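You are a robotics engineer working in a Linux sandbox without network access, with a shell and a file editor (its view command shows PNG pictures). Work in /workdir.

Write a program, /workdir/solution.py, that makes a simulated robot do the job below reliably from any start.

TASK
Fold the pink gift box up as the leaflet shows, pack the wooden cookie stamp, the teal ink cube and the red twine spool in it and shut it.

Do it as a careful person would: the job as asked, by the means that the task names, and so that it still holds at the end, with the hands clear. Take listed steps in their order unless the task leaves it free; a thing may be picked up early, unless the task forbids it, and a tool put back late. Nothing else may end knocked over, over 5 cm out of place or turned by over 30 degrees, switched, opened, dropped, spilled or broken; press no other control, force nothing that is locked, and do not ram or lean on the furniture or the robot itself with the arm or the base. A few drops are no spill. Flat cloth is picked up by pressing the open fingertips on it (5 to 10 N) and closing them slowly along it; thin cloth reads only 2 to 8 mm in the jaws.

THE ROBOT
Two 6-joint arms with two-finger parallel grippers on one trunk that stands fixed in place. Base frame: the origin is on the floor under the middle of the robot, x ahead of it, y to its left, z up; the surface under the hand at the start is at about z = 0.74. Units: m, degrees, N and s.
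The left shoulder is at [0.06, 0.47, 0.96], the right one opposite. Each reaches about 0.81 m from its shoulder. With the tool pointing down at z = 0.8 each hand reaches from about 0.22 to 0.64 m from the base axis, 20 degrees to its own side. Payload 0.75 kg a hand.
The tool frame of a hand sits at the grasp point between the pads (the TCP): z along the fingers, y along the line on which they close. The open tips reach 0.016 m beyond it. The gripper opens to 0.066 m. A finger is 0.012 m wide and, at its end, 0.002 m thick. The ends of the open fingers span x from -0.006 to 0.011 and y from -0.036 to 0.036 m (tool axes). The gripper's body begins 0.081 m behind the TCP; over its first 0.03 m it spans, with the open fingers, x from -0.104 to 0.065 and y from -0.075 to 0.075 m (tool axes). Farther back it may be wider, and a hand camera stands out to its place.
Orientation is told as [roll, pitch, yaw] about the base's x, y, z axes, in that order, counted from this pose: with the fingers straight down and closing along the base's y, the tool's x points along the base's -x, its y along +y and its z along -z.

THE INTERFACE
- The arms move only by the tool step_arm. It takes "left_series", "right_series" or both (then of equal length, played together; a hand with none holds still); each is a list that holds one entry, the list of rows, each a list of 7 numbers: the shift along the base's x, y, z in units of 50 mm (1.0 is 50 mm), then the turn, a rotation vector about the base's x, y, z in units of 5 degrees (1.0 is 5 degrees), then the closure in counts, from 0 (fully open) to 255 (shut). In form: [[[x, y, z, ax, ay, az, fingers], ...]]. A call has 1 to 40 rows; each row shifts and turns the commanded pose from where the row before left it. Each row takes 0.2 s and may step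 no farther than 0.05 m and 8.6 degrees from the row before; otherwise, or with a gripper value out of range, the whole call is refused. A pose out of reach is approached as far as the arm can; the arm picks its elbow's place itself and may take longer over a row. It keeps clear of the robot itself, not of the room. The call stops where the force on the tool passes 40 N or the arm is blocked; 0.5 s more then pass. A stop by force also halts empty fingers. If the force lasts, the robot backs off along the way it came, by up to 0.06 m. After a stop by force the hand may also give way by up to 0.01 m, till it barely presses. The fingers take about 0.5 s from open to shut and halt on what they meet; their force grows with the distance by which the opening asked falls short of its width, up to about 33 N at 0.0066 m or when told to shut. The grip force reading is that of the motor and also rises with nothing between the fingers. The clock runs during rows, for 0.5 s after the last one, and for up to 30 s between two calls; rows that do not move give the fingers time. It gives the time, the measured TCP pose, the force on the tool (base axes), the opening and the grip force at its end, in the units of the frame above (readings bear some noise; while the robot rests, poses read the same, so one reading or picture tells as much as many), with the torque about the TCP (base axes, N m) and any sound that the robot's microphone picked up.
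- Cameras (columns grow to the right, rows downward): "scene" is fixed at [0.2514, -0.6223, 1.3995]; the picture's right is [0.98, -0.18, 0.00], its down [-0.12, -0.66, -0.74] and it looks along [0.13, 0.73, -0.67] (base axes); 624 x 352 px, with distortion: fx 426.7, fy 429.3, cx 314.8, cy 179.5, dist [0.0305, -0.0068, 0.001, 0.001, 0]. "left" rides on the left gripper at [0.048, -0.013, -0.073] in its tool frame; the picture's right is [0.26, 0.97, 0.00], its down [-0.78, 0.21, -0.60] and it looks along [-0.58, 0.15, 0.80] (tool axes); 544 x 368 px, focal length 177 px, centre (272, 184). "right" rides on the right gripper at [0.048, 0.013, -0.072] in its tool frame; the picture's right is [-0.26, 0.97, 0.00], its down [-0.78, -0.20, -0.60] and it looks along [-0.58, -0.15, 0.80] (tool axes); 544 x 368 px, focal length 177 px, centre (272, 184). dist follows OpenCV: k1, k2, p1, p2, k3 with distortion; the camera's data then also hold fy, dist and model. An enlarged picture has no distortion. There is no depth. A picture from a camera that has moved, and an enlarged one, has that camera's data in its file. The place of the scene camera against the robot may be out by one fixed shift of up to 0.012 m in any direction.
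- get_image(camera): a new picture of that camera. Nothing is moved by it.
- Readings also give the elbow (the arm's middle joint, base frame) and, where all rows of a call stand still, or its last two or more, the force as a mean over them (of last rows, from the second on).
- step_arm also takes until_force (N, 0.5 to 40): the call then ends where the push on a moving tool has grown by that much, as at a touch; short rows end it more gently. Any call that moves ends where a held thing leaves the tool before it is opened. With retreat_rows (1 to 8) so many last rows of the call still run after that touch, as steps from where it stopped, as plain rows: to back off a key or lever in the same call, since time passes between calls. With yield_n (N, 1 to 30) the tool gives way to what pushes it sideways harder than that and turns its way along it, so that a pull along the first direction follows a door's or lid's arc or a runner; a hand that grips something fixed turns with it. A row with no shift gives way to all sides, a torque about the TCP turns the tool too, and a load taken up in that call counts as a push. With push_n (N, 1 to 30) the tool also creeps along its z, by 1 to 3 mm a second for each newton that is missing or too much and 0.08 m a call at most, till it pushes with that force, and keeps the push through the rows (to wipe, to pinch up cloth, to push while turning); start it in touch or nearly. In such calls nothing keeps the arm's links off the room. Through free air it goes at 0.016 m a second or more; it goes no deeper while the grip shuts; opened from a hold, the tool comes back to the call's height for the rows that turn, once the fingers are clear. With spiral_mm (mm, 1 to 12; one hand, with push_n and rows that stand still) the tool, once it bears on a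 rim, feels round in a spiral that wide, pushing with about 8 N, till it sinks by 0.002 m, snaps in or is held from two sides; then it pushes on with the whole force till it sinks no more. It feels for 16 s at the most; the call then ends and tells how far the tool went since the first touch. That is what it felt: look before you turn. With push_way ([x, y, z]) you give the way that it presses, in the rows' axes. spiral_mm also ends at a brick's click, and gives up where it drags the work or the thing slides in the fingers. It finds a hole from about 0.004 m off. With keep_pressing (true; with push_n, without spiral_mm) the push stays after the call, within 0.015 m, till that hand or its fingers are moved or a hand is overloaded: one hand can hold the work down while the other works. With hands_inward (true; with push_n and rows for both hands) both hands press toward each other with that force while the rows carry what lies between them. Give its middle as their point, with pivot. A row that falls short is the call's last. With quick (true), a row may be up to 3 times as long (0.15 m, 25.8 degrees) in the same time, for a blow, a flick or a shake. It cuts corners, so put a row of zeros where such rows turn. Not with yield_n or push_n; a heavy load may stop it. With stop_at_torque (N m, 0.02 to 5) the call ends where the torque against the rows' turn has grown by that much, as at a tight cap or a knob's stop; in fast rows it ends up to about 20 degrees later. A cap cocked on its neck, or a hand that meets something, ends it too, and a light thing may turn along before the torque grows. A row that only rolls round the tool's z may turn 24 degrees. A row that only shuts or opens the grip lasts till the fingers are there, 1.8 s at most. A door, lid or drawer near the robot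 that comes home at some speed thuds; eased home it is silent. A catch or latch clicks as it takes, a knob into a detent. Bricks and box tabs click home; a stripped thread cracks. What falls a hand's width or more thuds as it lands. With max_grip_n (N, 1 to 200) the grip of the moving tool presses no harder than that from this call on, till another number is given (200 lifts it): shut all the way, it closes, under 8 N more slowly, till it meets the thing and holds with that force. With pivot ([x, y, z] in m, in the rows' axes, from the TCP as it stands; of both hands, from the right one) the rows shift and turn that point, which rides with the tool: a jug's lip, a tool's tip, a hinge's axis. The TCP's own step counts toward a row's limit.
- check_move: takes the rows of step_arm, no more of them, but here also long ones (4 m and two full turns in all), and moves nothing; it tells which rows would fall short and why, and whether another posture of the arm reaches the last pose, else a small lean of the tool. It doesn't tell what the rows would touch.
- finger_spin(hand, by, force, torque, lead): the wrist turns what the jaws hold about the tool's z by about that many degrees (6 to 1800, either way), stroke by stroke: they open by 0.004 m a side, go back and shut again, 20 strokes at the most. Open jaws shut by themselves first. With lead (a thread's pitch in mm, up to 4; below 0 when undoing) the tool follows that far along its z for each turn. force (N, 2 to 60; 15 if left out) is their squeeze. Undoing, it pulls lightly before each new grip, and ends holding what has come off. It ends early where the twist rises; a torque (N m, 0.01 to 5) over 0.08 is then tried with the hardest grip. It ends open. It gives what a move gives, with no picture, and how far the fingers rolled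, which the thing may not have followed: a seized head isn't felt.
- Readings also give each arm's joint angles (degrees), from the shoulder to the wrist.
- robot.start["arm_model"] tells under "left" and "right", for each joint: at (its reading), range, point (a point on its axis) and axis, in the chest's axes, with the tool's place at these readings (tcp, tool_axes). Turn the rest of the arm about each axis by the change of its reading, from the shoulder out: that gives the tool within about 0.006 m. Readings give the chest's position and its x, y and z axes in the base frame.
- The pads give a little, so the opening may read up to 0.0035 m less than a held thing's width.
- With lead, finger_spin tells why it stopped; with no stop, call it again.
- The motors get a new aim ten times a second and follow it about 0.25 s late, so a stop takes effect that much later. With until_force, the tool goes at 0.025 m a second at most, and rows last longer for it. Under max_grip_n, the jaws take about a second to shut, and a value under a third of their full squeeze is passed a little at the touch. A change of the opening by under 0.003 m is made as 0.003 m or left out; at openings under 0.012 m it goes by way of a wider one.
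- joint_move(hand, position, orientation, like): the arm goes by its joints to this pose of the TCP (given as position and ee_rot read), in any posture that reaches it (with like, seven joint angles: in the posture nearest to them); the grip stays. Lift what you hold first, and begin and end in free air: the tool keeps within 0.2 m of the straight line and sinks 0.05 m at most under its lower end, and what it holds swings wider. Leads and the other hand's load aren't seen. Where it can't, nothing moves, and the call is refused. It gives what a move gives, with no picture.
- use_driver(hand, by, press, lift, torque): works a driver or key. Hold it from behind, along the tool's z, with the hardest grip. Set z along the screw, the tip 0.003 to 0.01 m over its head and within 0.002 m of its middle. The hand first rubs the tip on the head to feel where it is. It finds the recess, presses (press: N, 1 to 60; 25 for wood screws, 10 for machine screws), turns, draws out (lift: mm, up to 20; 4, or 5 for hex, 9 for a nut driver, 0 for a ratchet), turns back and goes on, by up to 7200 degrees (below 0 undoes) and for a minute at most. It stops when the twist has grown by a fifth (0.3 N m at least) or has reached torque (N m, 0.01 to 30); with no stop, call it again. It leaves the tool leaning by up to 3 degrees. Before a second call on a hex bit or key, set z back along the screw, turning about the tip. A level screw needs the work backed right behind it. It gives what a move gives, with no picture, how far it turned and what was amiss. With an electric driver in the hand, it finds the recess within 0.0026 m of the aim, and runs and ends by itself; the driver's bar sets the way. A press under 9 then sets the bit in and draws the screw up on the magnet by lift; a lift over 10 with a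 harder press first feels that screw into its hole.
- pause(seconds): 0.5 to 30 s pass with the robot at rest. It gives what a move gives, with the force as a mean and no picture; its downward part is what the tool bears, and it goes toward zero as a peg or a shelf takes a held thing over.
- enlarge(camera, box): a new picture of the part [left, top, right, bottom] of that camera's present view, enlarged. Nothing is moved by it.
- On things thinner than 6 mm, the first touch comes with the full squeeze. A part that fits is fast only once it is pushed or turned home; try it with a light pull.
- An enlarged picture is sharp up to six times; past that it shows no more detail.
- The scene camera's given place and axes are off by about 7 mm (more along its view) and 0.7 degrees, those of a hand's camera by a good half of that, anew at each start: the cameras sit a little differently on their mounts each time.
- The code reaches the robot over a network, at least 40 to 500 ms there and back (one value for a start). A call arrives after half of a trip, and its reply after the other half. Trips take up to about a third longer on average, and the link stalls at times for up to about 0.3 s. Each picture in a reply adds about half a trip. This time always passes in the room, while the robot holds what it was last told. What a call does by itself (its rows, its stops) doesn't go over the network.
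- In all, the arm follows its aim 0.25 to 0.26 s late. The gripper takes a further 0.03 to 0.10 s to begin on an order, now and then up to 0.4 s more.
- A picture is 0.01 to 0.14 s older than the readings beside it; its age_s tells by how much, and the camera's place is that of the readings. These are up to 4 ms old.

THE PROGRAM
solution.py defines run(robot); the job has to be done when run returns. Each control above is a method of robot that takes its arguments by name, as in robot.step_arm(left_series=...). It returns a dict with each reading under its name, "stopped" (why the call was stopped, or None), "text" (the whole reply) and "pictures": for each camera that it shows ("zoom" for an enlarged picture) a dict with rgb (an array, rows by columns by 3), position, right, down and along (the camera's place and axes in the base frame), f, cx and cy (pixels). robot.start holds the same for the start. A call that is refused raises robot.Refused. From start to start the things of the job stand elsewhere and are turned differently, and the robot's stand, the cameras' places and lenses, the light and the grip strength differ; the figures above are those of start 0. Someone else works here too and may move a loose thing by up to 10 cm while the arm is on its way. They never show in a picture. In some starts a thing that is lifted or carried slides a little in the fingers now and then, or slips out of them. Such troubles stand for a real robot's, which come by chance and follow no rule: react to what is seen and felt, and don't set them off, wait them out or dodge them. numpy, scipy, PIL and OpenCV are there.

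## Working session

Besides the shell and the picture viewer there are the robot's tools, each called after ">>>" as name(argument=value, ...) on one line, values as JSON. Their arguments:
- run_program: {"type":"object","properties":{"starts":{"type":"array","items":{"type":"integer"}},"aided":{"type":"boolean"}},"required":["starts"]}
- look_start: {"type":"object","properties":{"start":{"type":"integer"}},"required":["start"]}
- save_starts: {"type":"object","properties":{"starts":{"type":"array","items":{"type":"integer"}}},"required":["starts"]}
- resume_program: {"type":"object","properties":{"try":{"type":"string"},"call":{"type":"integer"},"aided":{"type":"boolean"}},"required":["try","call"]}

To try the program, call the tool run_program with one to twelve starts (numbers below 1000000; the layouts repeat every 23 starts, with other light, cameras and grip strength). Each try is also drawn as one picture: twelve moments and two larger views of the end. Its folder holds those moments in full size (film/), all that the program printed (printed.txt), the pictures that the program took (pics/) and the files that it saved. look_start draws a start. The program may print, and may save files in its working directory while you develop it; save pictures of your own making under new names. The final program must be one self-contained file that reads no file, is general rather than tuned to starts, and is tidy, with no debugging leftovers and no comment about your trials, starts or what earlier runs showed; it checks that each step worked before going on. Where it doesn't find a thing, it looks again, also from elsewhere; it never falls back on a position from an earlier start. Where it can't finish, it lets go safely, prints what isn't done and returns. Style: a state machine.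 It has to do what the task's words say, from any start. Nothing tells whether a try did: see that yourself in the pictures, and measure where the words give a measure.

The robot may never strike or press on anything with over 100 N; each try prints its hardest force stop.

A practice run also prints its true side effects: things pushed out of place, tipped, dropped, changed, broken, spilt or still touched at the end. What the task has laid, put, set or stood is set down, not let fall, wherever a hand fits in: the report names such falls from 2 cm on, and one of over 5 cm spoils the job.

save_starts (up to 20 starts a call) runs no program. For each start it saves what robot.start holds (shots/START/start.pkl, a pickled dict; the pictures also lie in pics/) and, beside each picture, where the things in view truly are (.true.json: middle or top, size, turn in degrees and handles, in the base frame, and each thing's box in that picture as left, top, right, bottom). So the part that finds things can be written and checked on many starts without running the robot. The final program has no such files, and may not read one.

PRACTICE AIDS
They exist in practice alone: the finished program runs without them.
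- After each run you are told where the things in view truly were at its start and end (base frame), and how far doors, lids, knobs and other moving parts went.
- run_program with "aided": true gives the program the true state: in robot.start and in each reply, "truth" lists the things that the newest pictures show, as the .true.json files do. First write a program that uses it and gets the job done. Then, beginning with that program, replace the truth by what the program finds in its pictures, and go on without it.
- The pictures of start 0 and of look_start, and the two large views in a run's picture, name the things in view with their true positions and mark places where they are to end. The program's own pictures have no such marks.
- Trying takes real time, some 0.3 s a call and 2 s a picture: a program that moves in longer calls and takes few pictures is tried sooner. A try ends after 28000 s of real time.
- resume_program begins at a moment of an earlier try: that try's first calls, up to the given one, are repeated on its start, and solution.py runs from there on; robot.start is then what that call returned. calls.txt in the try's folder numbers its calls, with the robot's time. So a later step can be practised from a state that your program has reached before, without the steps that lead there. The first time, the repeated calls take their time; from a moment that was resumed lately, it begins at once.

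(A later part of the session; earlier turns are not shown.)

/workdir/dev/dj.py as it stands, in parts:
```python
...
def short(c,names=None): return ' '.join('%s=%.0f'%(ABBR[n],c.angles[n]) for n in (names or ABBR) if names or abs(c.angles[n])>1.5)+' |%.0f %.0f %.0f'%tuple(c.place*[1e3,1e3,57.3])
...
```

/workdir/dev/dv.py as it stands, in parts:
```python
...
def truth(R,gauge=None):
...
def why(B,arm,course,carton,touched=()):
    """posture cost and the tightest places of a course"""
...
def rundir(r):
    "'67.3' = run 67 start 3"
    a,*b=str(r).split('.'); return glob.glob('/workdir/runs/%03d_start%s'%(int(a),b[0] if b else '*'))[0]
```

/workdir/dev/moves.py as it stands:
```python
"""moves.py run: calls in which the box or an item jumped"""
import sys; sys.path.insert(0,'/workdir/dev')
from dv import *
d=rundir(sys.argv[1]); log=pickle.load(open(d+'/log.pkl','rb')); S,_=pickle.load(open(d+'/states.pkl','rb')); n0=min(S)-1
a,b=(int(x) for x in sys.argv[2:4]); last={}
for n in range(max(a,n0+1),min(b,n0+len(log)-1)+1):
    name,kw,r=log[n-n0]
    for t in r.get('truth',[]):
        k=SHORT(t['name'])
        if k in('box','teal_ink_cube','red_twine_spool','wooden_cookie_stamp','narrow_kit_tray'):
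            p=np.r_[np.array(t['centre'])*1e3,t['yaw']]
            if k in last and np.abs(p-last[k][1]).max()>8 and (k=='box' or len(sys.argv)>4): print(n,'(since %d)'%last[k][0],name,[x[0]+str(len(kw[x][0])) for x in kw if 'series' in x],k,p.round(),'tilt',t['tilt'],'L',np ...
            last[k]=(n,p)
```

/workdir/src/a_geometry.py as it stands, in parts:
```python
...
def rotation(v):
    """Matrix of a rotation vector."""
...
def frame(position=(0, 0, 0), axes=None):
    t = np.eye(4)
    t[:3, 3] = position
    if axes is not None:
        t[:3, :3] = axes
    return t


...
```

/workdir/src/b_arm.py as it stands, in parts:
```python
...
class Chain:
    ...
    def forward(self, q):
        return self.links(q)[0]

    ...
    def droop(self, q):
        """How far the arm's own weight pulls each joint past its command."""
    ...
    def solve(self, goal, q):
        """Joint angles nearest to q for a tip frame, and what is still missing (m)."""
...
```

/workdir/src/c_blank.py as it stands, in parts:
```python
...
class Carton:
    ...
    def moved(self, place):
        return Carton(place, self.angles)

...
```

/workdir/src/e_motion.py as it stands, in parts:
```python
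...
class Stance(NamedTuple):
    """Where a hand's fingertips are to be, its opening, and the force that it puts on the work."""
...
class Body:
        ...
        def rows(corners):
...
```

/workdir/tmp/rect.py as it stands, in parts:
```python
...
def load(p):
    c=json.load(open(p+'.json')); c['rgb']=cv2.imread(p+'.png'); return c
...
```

```bash
cd /workdir; cat > dev/rowchk.py <<'E'
"""rowchk.py run call: clearance along the rows of a call against the true box before it"""
import sys; sys.path.insert(0,'/workdir/dev')
from dj import *
d=rundir(sys.argv[1]); n=int(sys.argv[2]); log=pickle.load(open(d+'/log.pkl','rb')); S,_=pickle.load(open(d+'/states.pkl','rb')); n0=min(S)-1
snaps=pickle.load(open(d+'/snaps.pkl','rb')); V=pickle.loads(snaps[max(k for k in snaps if k<n)])[0]
arms,T=pickle.loads(S[n-1]); c=truth(type('R',(),dict(T=T,seen=T)),V['G']); c=V['carton'].moved(c.place) if len(sys.argv)>3 else c
B=V['body']; B.arms=arms; B.left,B.right=arms['left'],arms['right']; kw=log[n-n0][1]; print(short(c))
for side in SIDES:
    if side+'_series' not in kw: continue
    a=arms[side]; rows=np.array(kw[side+'_series'][0]); end=pickle.loads(S[n])[0][side]; P=end.command@frame(-TIP); poses=[P]
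    for r in rows[::-1]:
        P=frame(P[:3,3]-r[:3]*.05,rotation(-np.radians(5*r[3:6]))@P[:3,:3]); poses.append(P)
    q=a.q
    for k,P in enumerate(poses[::-1]):
        q=a.chain.solve(P@frame(TIP),q)[0]; t=a.chain.forward(q+a.offset+a.chain.droop(q))
        if k%2==0: print(k,(t[:3,3]*1e3).round(),np.degrees(q).round(),why(B,a,[Stance(t,a.gap)],c).split(') ')[1])
E
python3 dev/rowchk.py 83.10 444 m
```

```text
F=91 B=91 Lfe=90 Lbe=90 Lo=90 Lt=85 Li=95 Lw=-2 Rfe=90 Rbe=90 Ro=88 Rt=85 Ri=95 |366 223 172
0 [258. -43. 745.] [ 66.  41.  89.  14.  28. 149.] stand/rail@0:2
2 [260. -45. 787.] [ 66.  36.  89.  12.  32. 151.] 
4 [260. -45. 817.] [ 66.  33.  88.  10.  36. 153.] 
6 [267. -30. 827.] [ 64.  31.  89.  14.  39. 142.] left wing/d405@0:-2
8 [281. -15. 825.] [ 60.  32.  88.  21.  43. 123.] left wing/d405@0:-15 lid/d405@0:12
10 [294.   3. 822.] [ 56.  33.  87.  24.  49. 107.] 
12 [307.  21. 822.] [53. 34. 84. 25. 56. 93.] left wing/rail@0:6
14 [320.  40. 821.] [50. 36. 81. 24. 62. 80.] left wing/rail@0:9
16 [333.  58. 821.] [47. 38. 77. 22. 69. 69.] 
18 [346.  76. 821.] [45. 40. 73. 20. 76. 58.] 
20 [359.  94. 821.] [44. 42. 69. 17. 81. 47.] 
22 [371. 112. 821.] [43. 44. 65. 13. 86. 36.] 
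24 [373. 134. 827.] [42. 42. 69. 11. 86. 29.] 
26 [364. 159. 827.] [40. 37. 77. 11. 83. 27.] 
28 [356. 184. 827.] [38. 33. 85. 10. 80. 25.] 
30 [344. 195. 827.] [38. 31. 89. 10. 78. 25.] 
32 [334. 196. 827.] [39. 30. 92. 11. 77. 25.] tuck/cam@0:3
34 [332. 198. 788.] [39. 34. 93. 11. 72. 24.] lid/cam@0:4 tuck/cam@0:7
36 [331. 199. 756.] [39. 38. 93. 11. 68. 23.] lid/cam@0:5
```

```bash
cd /workdir; for r in 66.1 67.3 67.12 69.0 69.2 69.4 69.8 69.17 69.18 75.1 75.2 75.4 75.5 75.8 75.18 83.6 83.7 83.9 83.4 83.2; do python3 dev/moves.py $r 0 420 all | grep -v " box " | head -3 | sed "s/^/$r /" | cut -c1-150; done 2>&1 | head -20
python3 - <<'E'
import sys; sys.path.insert(0,'/workdir/dev')
from dj import *
ims=[]
for run,name in(('83.4','stow_item'),('83.2','stow_item'),('83.10','stow_item')):
    d=rundir(run); log=pickle.load(open(d+'/log.pkl','rb')); snaps=pickle.load(open(d+'/snaps.pkl','rb')); ks=sorted(snaps)
    i=next(i for i,k in enumerate(ks) if pickle.loads(snaps[k])[1]==name); n=ks[i+1]
    ims.append(log[n][2]['pictures']['left']['rgb']); print(run,n)
cv2.imwrite('/workdir/tmp/a.png',np.hstack([i[:300,60:480] for i in ims])[...,::-1])
E
```

```text
67.12 397 (since 396) step_arm ['r22'] teal_ink_cube [257. -12. 768. 132.] tilt 0 L [0.3 0.4 1. ] R [ 0.26 -0.02  0.78]
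67.12 401 (since 400) step_arm ['r3'] teal_ink_cube [256. -11. 756. 132.] tilt 0 L [0.3 0.4 1. ] R [ 0.26 -0.01  0.76]
67.12 418 (since 417) step_arm ['l30'] teal_ink_cube [335. 198. 760.  84.] tilt 0 L [0.35 0.2  0.77] R [ 0.3  -0.31  0.99]
83.2 404 (since 403) step_arm ['r16'] teal_ink_cube [388.  39. 761. 153.] tilt 1 L [0.29 0.41 0.99] R [0.39 0.03 0.77]
83.4 484
83.2 432
83.10 453
```

View /workdir/tmp/a.png

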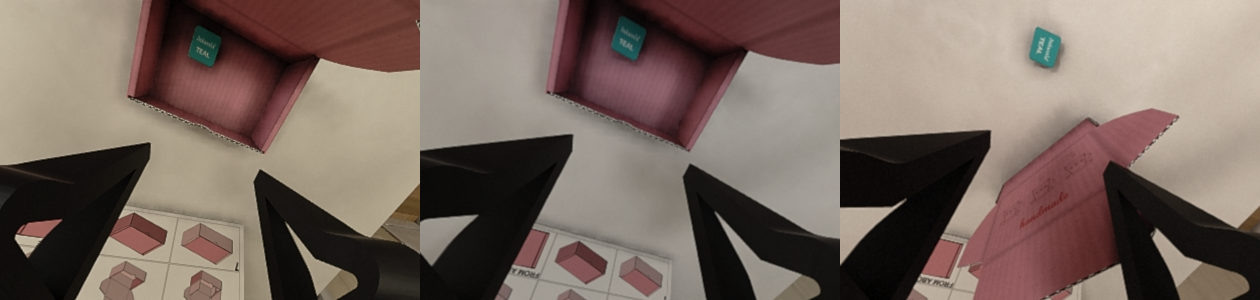

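```bash
cd /workdir; ls; wc -l src/*.py
```

```text
ckpt
dev
keep
pics
runs
shots
solution.py
src
start0
tmp
    85 src/a_geometry.py
   160 src/b_arm.py
   137 src/c_blank.py
   295 src/d_vision.py
    75 src/d_witems.py
   282 src/e_motion.py
   610 src/f_moves.py
   460 src/g_job.py
  2104 total
```

```bash
cd /workdir; cat src/g_job.py
```

```text
def station(x, y, yaw):
    return np.array([x, y, np.radians(yaw)])


BACK_STATION = station(0.295, 0.24, -3)
FRONT_STATION = station(0.352, 0.245, -62)
EAR_STATIONS = {"left": station(0.368, 0.245, -32), "right": station(0.375, 0.22, -188)}
ROLL_STATIONS = {"left": FRONT_STATION, "right": EAR_STATIONS["right"]}
WING_SPOT = np.array([0.465, 0.35])        # where the left hand can work on the wing at any turn of the blank
BACK_ANGLE = 86.3
SWAYING = ("front", "back", "lid")         # creases that change without being worked on
FAR_EDGE = 0.605                           # the leaflet stands beyond this
RELAYS = [(0.26, -0.04), (0.3, -0.04), (0.26, -0.005), (0.3, -0.005), (0.35, -0.005),
          (0.27, 0.035), (0.31, 0.035), (0.35, 0.035), (0.4, 0.035)]
SEARCH_FOCI = [("right", 0.4, -0.2), ("right", 0.52, -0.14), ("left", 0.36, 0.03), ("left", 0.42, 0.2),
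               ("right", 0.35, -0.36), ("left", 0.4, 0.38), ("right", 0.55, -0.3), ("left", 0.24, 0.2)]


class Job:
    """The state machine: each state does one step, checks it and names the state to follow."""

    TRIES = 5

    def __init__(self, robot):
        self.body = Body(robot)
        self.carton = None
        self.lenses = {}                       # for each hand a view that is blind only where its fingers are
        self.hold = None                       # the right hand's grip on the lid
        self.wing_holds = {}                   # for each hand that pinches a wing, its course
        self.side = "left"                     # the side that is being folded
        self.places = {}                       # frames of the tops of the items outside the box
        self.unpacked = list(ITEMS)
        self.visits = Counter()

    def run(self, state=None):
        state = state or self.find_box
        while state:
            state = self.step(state)

    def step(self, state):
        self.stage = (state.__name__, self.side, len(self.unpacked))
        self.visits[self.stage] += 1
        if self.visits[self.stage] > self.TRIES * (3 if state == self.next_item else 1):
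            return self.give_up(state)
        try:
            return state()
        except (Trouble, self.body.robot.Refused) as trouble:
            print(f"{state.__name__}: {trouble}")
            self.recover(trouble)
            return state

    @property
    def attempt(self):
        """How often the present state has been tried before."""
        return self.visits[self.stage] - 1

    # Seeing

    def observe(self, changes=None, place=None, arm=None):
        """Measure the box. Changes give, for each crease that was worked on, its likely, least and greatest angle."""
        arm, changes = arm or self.body.left, changes or {}
        expected = self.carton.bent({name: angles[0] for name, angles in changes.items()})
        self.carton = expected = expected if place is None else expected.moved(place)
        doubts, views = {name: angles[1:] for name, angles in changes.items() if angles[1:]}, []
        for pose in self.vantages(arm, expected, list(doubts)):
            views.append(self.body.look_from(arm, pose, self.carton))
            share, seen = track(views, expected, doubts)
            self.carton = expected.moved(seen.place).bent({name: seen.angles[name] for name in (*changes, *SWAYING)})
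            if share > 0.7 and all(abs(seen.angles[name] - expected.angles[name]) < 25 for name in doubts):
                break
        if share < 0.35:
            self.carton = expected
            raise Trouble("the box is not to be seen")
        return self.carton.angles

    def vantages(self, arm, carton, names):
        """Three poses, well apart, from which a hand sees the box and the named creases best."""
        middles = [apply(carton.flap(name), [0.03, 0, 0]) for name in names]
        focus = np.mean([apply(carton.base, [0, 0, 0.03])] * max(len(names), 1) + middles, 0)
        lens = self.lenses[arm]
        options = list(self.body.lookouts(arm, carton, [focus], (14, 36), [0.215]))
        if len(options) < 6:
            options += self.body.lookouts(arm, carton, [focus], (25, 48, 60), [0.26])
        rated = sorted(options, key=lambda option: np.log(vagueness(lens, lens.riding(option[0]), carton, names))
                       + 0.4 * np.abs(option[1] - arm.aim).max())
        chosen = []
        for pose, _ in rated:
            if all(apart(pose, other)[0] > 0.08 for other in chosen):
                chosen.append(pose)
        return chosen[:3]

    def overview(self, side, x, y, span=0.15):
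        """A hand's view that shows as much as may be of the table around a point."""
        def shortfall(option):
            pose, q = option
            hidden = 1 - lens.shows(lens.project(area, lens.riding(pose))).mean()
            return 4 * hidden + pose[2, 2] + 2 * pose[2, 3] + 0.1 * np.abs(q - arm.aim).max()

        arm = self.body.arms[side]
        lens, steps = self.lenses[arm], np.linspace(-span, span, 7)
        area = np.array(list(product(x + steps, y + steps, [TABLE])))
        options = self.body.lookouts(arm, self.carton, [[x, y, TABLE]], (8, 24, 40), (0.2, 0.29))
        return self.body.look_from(arm, min(options, key=shortfall)[0], self.carton)

    def spot(self, view, item, centre, span):
        """Note where a view shows an item, if it does."""
        score, place = spot_item(view, item, np.array([*centre[:2], TABLE + ITEM_HEIGHT + 0.002]), span)
        if score > 0.55:
            self.places[item] = place
        return score > 0.55

    def seek(self, items):
        """Look over the table till some items are found; gives the last view."""
        for side, x, y in SEARCH_FOCI:
            view = self.overview(side, x, y)
            items = [item for item in items if not self.spot(view, item, (x, y), 240)]
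            self.fence()
            if not items:
                return view
            self.body.park(self.body.arms[side], self.carton)
        raise Trouble(f"the {items[0].name} is not to be seen")

    def fence(self, but=None):
        """Keep the arms clear of the items on the table."""
        self.body.blocks = [(place, np.array([0.022, 0.022, 0.003])) for item, place in self.places.items() if item != but]

    # Holding and moving the box

    def bring(self, place):
        """See that the box, with its lid up, stands at a station."""
        off = np.abs(self.carton.place - place)
        if off[:2].max() < 0.022 and off[2] < np.radians(7):
            return
        if self.hold and off[2] < np.radians(45):
            self.hold.shift(self.carton.place, place, 12)
        else:
            self.let_go()
            carry(self.body, self.carton, [place])
        self.observe({"back": (self.carton.angles["back"], 50, 100)} if not self.hold else {}, place)

    def take_lid(self, force, height=48):
        """The right hand grips the lid over the wing that faces it."""
        if not self.hold:
            side = "left" if self.side == "right" else "right"
            self.hold = grip_lid(self.body, self.carton, side, force, height)
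            self.body.wary = False
            if not 0.001 < self.body.right.gap < 0.006:
                self.let_go()
                raise Trouble("the right hand has missed the lid")
            return True

    def square_back(self):
        """Stand the back wall just short of upright: else its ears, or its own edge, get in the way of a side."""
        aim = BACK_ANGLE + np.where(self.carton.angles["back"] < BACK_ANGLE, 3, -1)
        for _ in range(4):
            if self.side == "right" or abs(self.carton.angles["back"] - BACK_ANGLE) < 2.3:
                break
            pull_upright(self.hold, self.carton, aim)
            aim += BACK_ANGLE - self.observe({"back": (BACK_ANGLE, 70, 100), "lid": (3,)})["back"]

    def let_go(self, park=True):
        if self.hold:
            hold, self.hold = self.hold, None
            hold.let_go(0.1)
            self.body.wary = not self.wing_holds
            if park:
                self.body.park(self.body.right, self.carton)

    def clear_hand(self, arm):
        """Open a hand and draw it back."""
        self.body.press(arm, 0 * Z)
        self.body.squeeze(arm, min(arm.gap + 0.025, OPEN_GAP), 3)
        self.body.move(arm, [raised(backed(arm.target, 0.04), 0.02)], 0.06)

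    def recover(self, trouble):
        """Free the working hands and measure the box anew."""
        try:
            if not isinstance(trouble, Moved):
                for arm in self.body.arms.values():
                    if arm not in self.wing_holds and not (self.hold and arm is self.hold.arm):
                        self.clear_hand(arm)
            if len(self.lenses) == 2:
                arm = self.body.right if self.body.left in self.wing_holds else self.body.left
                self.observe(arm=arm)
        except (Trouble, self.body.robot.Refused) as further:
            print(f"recovering: {further}")

    def give_up(self, state):
        for arm in self.body.arms.values():
            try:
                self.clear_hand(arm)
                self.body.park(arm, self.carton)
            except (Trouble, self.body.robot.Refused) as trouble:
                print(f"letting go: {trouble}")
        print(f"Not done: the step {state.__name__} and those after it.")

    # States

    def find_box(self):
        views = [self.body.look(camera) for camera in ("scene", *SIDES)]
        carton = sweep(views, Carton((0.38, 0.12, 0)), PANELS, 0.3, 180, 0.03)
        self.carton = sweep(views, carton, PANELS, 0.05, 12, 0.01)
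        return self.calibrate

    def calibrate(self):
        """Both hands look at the flat blank from many sides, which tells where hands and cameras truly are."""
        body, found = self.body, []
        for arm in (body.right, body.left):
            body.park(body.other(arm), self.carton)
            foci = apply(self.carton.base, np.array([(0, 130, 0), (-30, 60, 0), (130, 70, 0)]) * [MM, sign_of(arm.side) * MM, 0])
            options = list(body.lookouts(arm, self.carton, foci, (8, 28, 45), (0.1, 0.17)))
            views = [body.look_from(arm, pose, self.carton) for pose in spread_out(options, arm.aim, 7)]
            found += [rims for view in views if (rims := lock_on(view, self.carton))]
            self.lenses[arm] = views[0]
            views[0].blind = np.minimum.reduce([view.blind for view in views])
        place, misfit = calibrate([body.left, body.right], found, self.carton.place)
        if misfit > 0.45 or min(sum(rims.view.arm is arm for rims in found) for arm in self.lenses) < 5:
            self.lenses.clear()
            return self.find_box
        for arm, lens in self.lenses.items():
            lens.pose = lens.corrected(arm.offset, arm.mount)
        self.carton = Carton(place)
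        return self.find_items

    def find_items(self):
        self.seek(ITEMS)
        self.body.park(self.body.right, self.carton)
        return self.lay_out

    def lay_out(self):
        """Drag the blank till its left wing is in easy reach."""
        body, carton = self.body, self.carton
        way = WING_SPOT - apply(carton.base, [0.18, 0.106, 0])[:2]
        way[0] = min(way[0], max(FAR_EDGE - apply(carton.base, np.c_[OUTLINE, 0 * OUTLINE[:, 0]])[:, 0].max(), 0))
        costs = []
        for courses in (pinch_courses(carton, "left wing", 54.5, -11, 40), wing_courses(carton, BACK_STATION)):
            body.choose(body.left, courses, carton, PANELS, 4)
            costs.append(body.cost)
        if max(costs) < 0.25 or np.linalg.norm(way) < 0.02:
            return self.crease_wing
        place = carton.place + [*way, 0]
        drag(body, carton, [place])
        self.observe(place=place)
        return self.lay_out

    def crease_wing(self):
        pinch_up(self.body, self.carton, "left wing", 54.5, -11, 40)
        angles = self.observe({"left wing": (20, 0, 40)})
        return self.raise_back if angles["left wing"] > 14 else self.lay_out

    def raise_back(self):
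        if not raise_back_wall(self.body, self.carton, BACK_STATION):
            self.observe({"left wing": (self.carton.angles["left wing"], 0, 40)})
            return self.crease_wing
        self.carton = Carton(BACK_STATION, {"back": 76})
        self.body.park(self.body.right, self.carton)
        angles = self.observe({"back": (76, 0, 100), "left wing": (0, -10, 40)})
        return self.crease_front if angles["back"] > 50 else self.lay_out

    def crease_front(self):
        self.let_go()
        self.bring(FRONT_STATION)
        rest = self.carton.angles["front"]
        pinch_up(self.body, self.carton, "front", 62.7, -15, 24 if rest < 5 else 34)
        angles = self.observe({"front": (rest + 10, 0, 45), "back": (self.carton.angles["back"], 50, 90)})
        return self.erect_front if angles["front"] > 15 else self.crease_front

    def erect_front(self):
        if self.take_lid(16):
            self.observe({"back": (self.carton.angles["back"], 50, 90)})
        erect_front_wall(self.body, self.carton)
        front = self.observe({"front": (63, 0, 90)})["front"]
        return self.set_front if front > 45 else self.erect_front if front > 12 else self.crease_front

    def set_front(self):
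        push_front_wall(self.body, self.carton, 155 + 3 * self.attempt)
        ears = {side + " front ear": (-30, -60, 0) for side in SIDES}
        if self.observe({"front": (90, 50, 110)} | ears)["front"] < 86:
            return self.set_front
        return self.fold_back_ear

    def fold_ear(self, end):
        """Tells whether the ear stays in."""
        self.bring(EAR_STATIONS[self.side])
        self.take_lid(12)
        self.square_back()
        name = f"{self.side} {end} ear"
        push_ear(self.body, self.body.left, self.carton, self.side, end, 156 + 4 * min(self.attempt, 2))
        return self.observe({name: (85, -45, 105)})[name] > 72

    def fold_back_ear(self):
        return self.fold_front_ear if self.fold_ear("back") else self.fold_back_ear

    def fold_front_ear(self):
        return self.curl_side if self.fold_ear("front") else self.fold_front_ear

    def curl_side(self):
        curl_side(self.body, self.hold, self.carton, self.side)
        outer, top, inner = side_panels_of(self.side)[:3]
        angles = self.observe({outer: (50, 0, 80), top: (22, 0, 50), inner: (0, -15, 30)})
        return self.square_walls if angles[outer] > 35 and angles[top] + angles[inner] > 8 else self.curl_side

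    def square_walls(self):
        """Stand the front and the back wall upright, or their ears would stick up into the fold of the side."""
        self.bring(ROLL_STATIONS[self.side])
        self.take_lid(12)
        self.square_back()
        if self.carton.angles["front"] < 85:
            push_front_wall(self.body, self.carton, 97 + 5 * self.attempt)
            self.observe({"front": (88, 70, 100)})
            return self.square_walls if self.attempt < 2 else self.roll_side
        return self.roll_side

    def roll_side(self):
        outer, top, inner, *ears = side_panels_of(self.side)
        if not roll_side(self.body, self.carton, self.side):
            self.observe({outer: (60, 20, 95), top: (50, 0, 100), inner: (45, -10, 110)})
            return self.square_walls
        rolled = {outer: (90,), top: (85,), inner: (95,), "front": (90,), "back": (90,)} | {ear: (90,) for ear in ears}
        self.observe(rolled)
        self.let_go()
        if self.side == "right":
            return self.next_item
        self.side = "right"
        self.observe()
        return self.fold_back_ear

    def next_item(self):
        """Decide what the first unpacked item needs."""
        if not self.unpacked:
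            return self.crease_tuck
        item = self.unpacked[0]
        if item not in self.places:
            self.seek([item])
        if self.inside(self.places[item]):
            self.places.pop(self.unpacked.pop(0))
            return self.next_item
        self.fence(item)
        fetched = self.visits["fetch_item", self.side, len(self.unpacked)]
        return self.stow_item if self.stow_cost(item, self.places[item]) < 0.7 + 0.6 * fetched else self.fetch_item

    def stow_cost(self, item, place):
        self.body.choose(self.body.left, stow_courses(item, place, self.carton), self.carton)
        return self.body.cost

    def inside(self, place):
        return (np.abs(apply(inverse(self.carton.base), place[:3, 3])[:2]) < [0.045, 0.07]).all()

    def reach_item(self, arm, item, courses):
        """Hover over an item till a look bears out its place; gives the course, or None if it is gone."""
        for _ in range(3):
            before = self.places.pop(item)
            course = self.body.travel(arm, courses(before), self.carton)
            view = self.body.look(arm.side)
            if not self.spot(view, item, before[:3, 3], 130):
                return None
            if apart(before, self.places[item])[0] < 0.012:
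                return self.body.travel(arm, courses(self.places[item]), self.carton)

    def fetch_item(self):
        body, item = self.body, self.unpacked[0]
        body.park(body.left, self.carton)
        body.park(body.right, self.carton)
        relays = product(RELAYS, range(-30, 60, 15 if item.width == item.size else 30))
        relays = sorted(relays, key=lambda relay: self.stow_cost(item, relayed(self.places[item], *relay)))
        view = self.overview("right", 0.33, 0, 0.1)
        relays = [(spot, spin) for spot, spin in relays if bare_table(view, spot)][:5]
        if not relays:
            raise Trouble("there is no free spot between the hands")
        course = self.reach_item(body.right, item, lambda place: fetch_courses(item, place, relays))
        if course:
            grasp = inverse(self.places.pop(item)) @ course.grip[0].pose
            if transfer(body, body.right, item, course):
                self.places[item] = course.leave[0].pose @ inverse(grasp)
        body.park(body.right, self.carton)
        return self.next_item

    def stow_item(self):
        body, item = self.body, self.unpacked[0]
        self.observe()
        course = self.reach_item(body.left, item, lambda place: stow_courses(item, place, self.carton))
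        if course:
            del self.places[item]
            transfer(body, body.left, item, course)
            self.spot(self.overview("left", *apply(self.carton.base, [-0.02, 0, 0])[:2], 0.06), item, self.carton.place, 130)
        return self.next_item

    def crease_tuck(self):
        self.observe()
        self.bring(ROLL_STATIONS["right"])
        if self.take_lid(10, 92):
            self.observe()
        bend_tuck(self.body, self.carton)
        return self.fold_right_wing if self.observe({"tuck": (60, 0, 100)})["tuck"] > 40 else self.crease_tuck

    def fold_wing(self, arm, side, force):
        """Pinch a wing flat and hold the box by it; tells whether that worked."""
        name, course = side + " wing", flatten_wing(self.body, arm, self.carton, side)
        if not 0.0045 < arm.gap < 0.011:
            self.body.go({arm: course.release + course.leave}, 0.06)
            self.observe({name: (60, -10, 110)}, arm=arm)
            return False
        self.body.press(self.body.other(arm), 0 * Z)
        self.body.press(arm, -force * Z)
        self.wing_holds[arm], self.carton = course, self.carton.bent({name: 172})
        return True

    def release_wing(self, arm, side):
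        course = self.wing_holds.pop(arm)
        self.body.press(arm, 0 * Z)
        self.body.go({arm: course.release + course.leave}, 0.06)
        self.carton = self.carton.bent({side + " wing": 104})

    def fold_right_wing(self):
        if not self.fold_wing(self.body.left, "right", 16):
            return self.fold_right_wing
        self.let_go(park=False)
        self.observe({"left wing": (10, -10, 35)}, arm=self.body.right)
        return self.fold_left_wing

    def fold_left_wing(self):
        if not self.fold_wing(self.body.right, "left", 8):
            return self.fold_left_wing
        self.release_wing(self.body.left, "right")
        self.observe({"right wing": (104, 60, 120), "tuck": (self.carton.angles["tuck"], 30, 100)})
        return self.shut_lid

    def shut_lid(self):
        body = self.body
        course = grip_corner(body, self.carton)
        if body.left.gap < 0.025:
            raise Trouble("the left hand has missed the tuck")
        self.release_wing(body.right, "left")
        swing_lid_shut(body, course)
        body.park(body.right, self.carton)
        return self.check_lid

    def check_lid(self):
        lid = self.observe({"tuck": (90,), "lid": (90, 0, 95)})["lid"]
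        self.body.park(self.body.left, self.carton)
        print("The box is packed and shut." if lid > 85 else "Not done: the lid is not shut.")


def spread_out(options, start, count):
    """Of some poses with their joint angles, so many that differ most, in an order that keeps the way short."""
    angles = np.array([q for _, q in options])
    weighted = angles * [2, 2, 2, 1, 1.3, 0.6]
    picks = [cdist([start], angles).argmin()]
    while len(picks) < count:
        picks.append(cdist(weighted[picks], weighted).min(0).argmax())
    order = picks[:1]
    while len(order) < len(set(picks)):
        order.append(min(set(picks) - set(order), key=lambda k: np.abs(angles[k] - angles[order[-1]]).max()))
    return [options[k][0] for k in order]


def run(robot):
    Job(robot).run()
```

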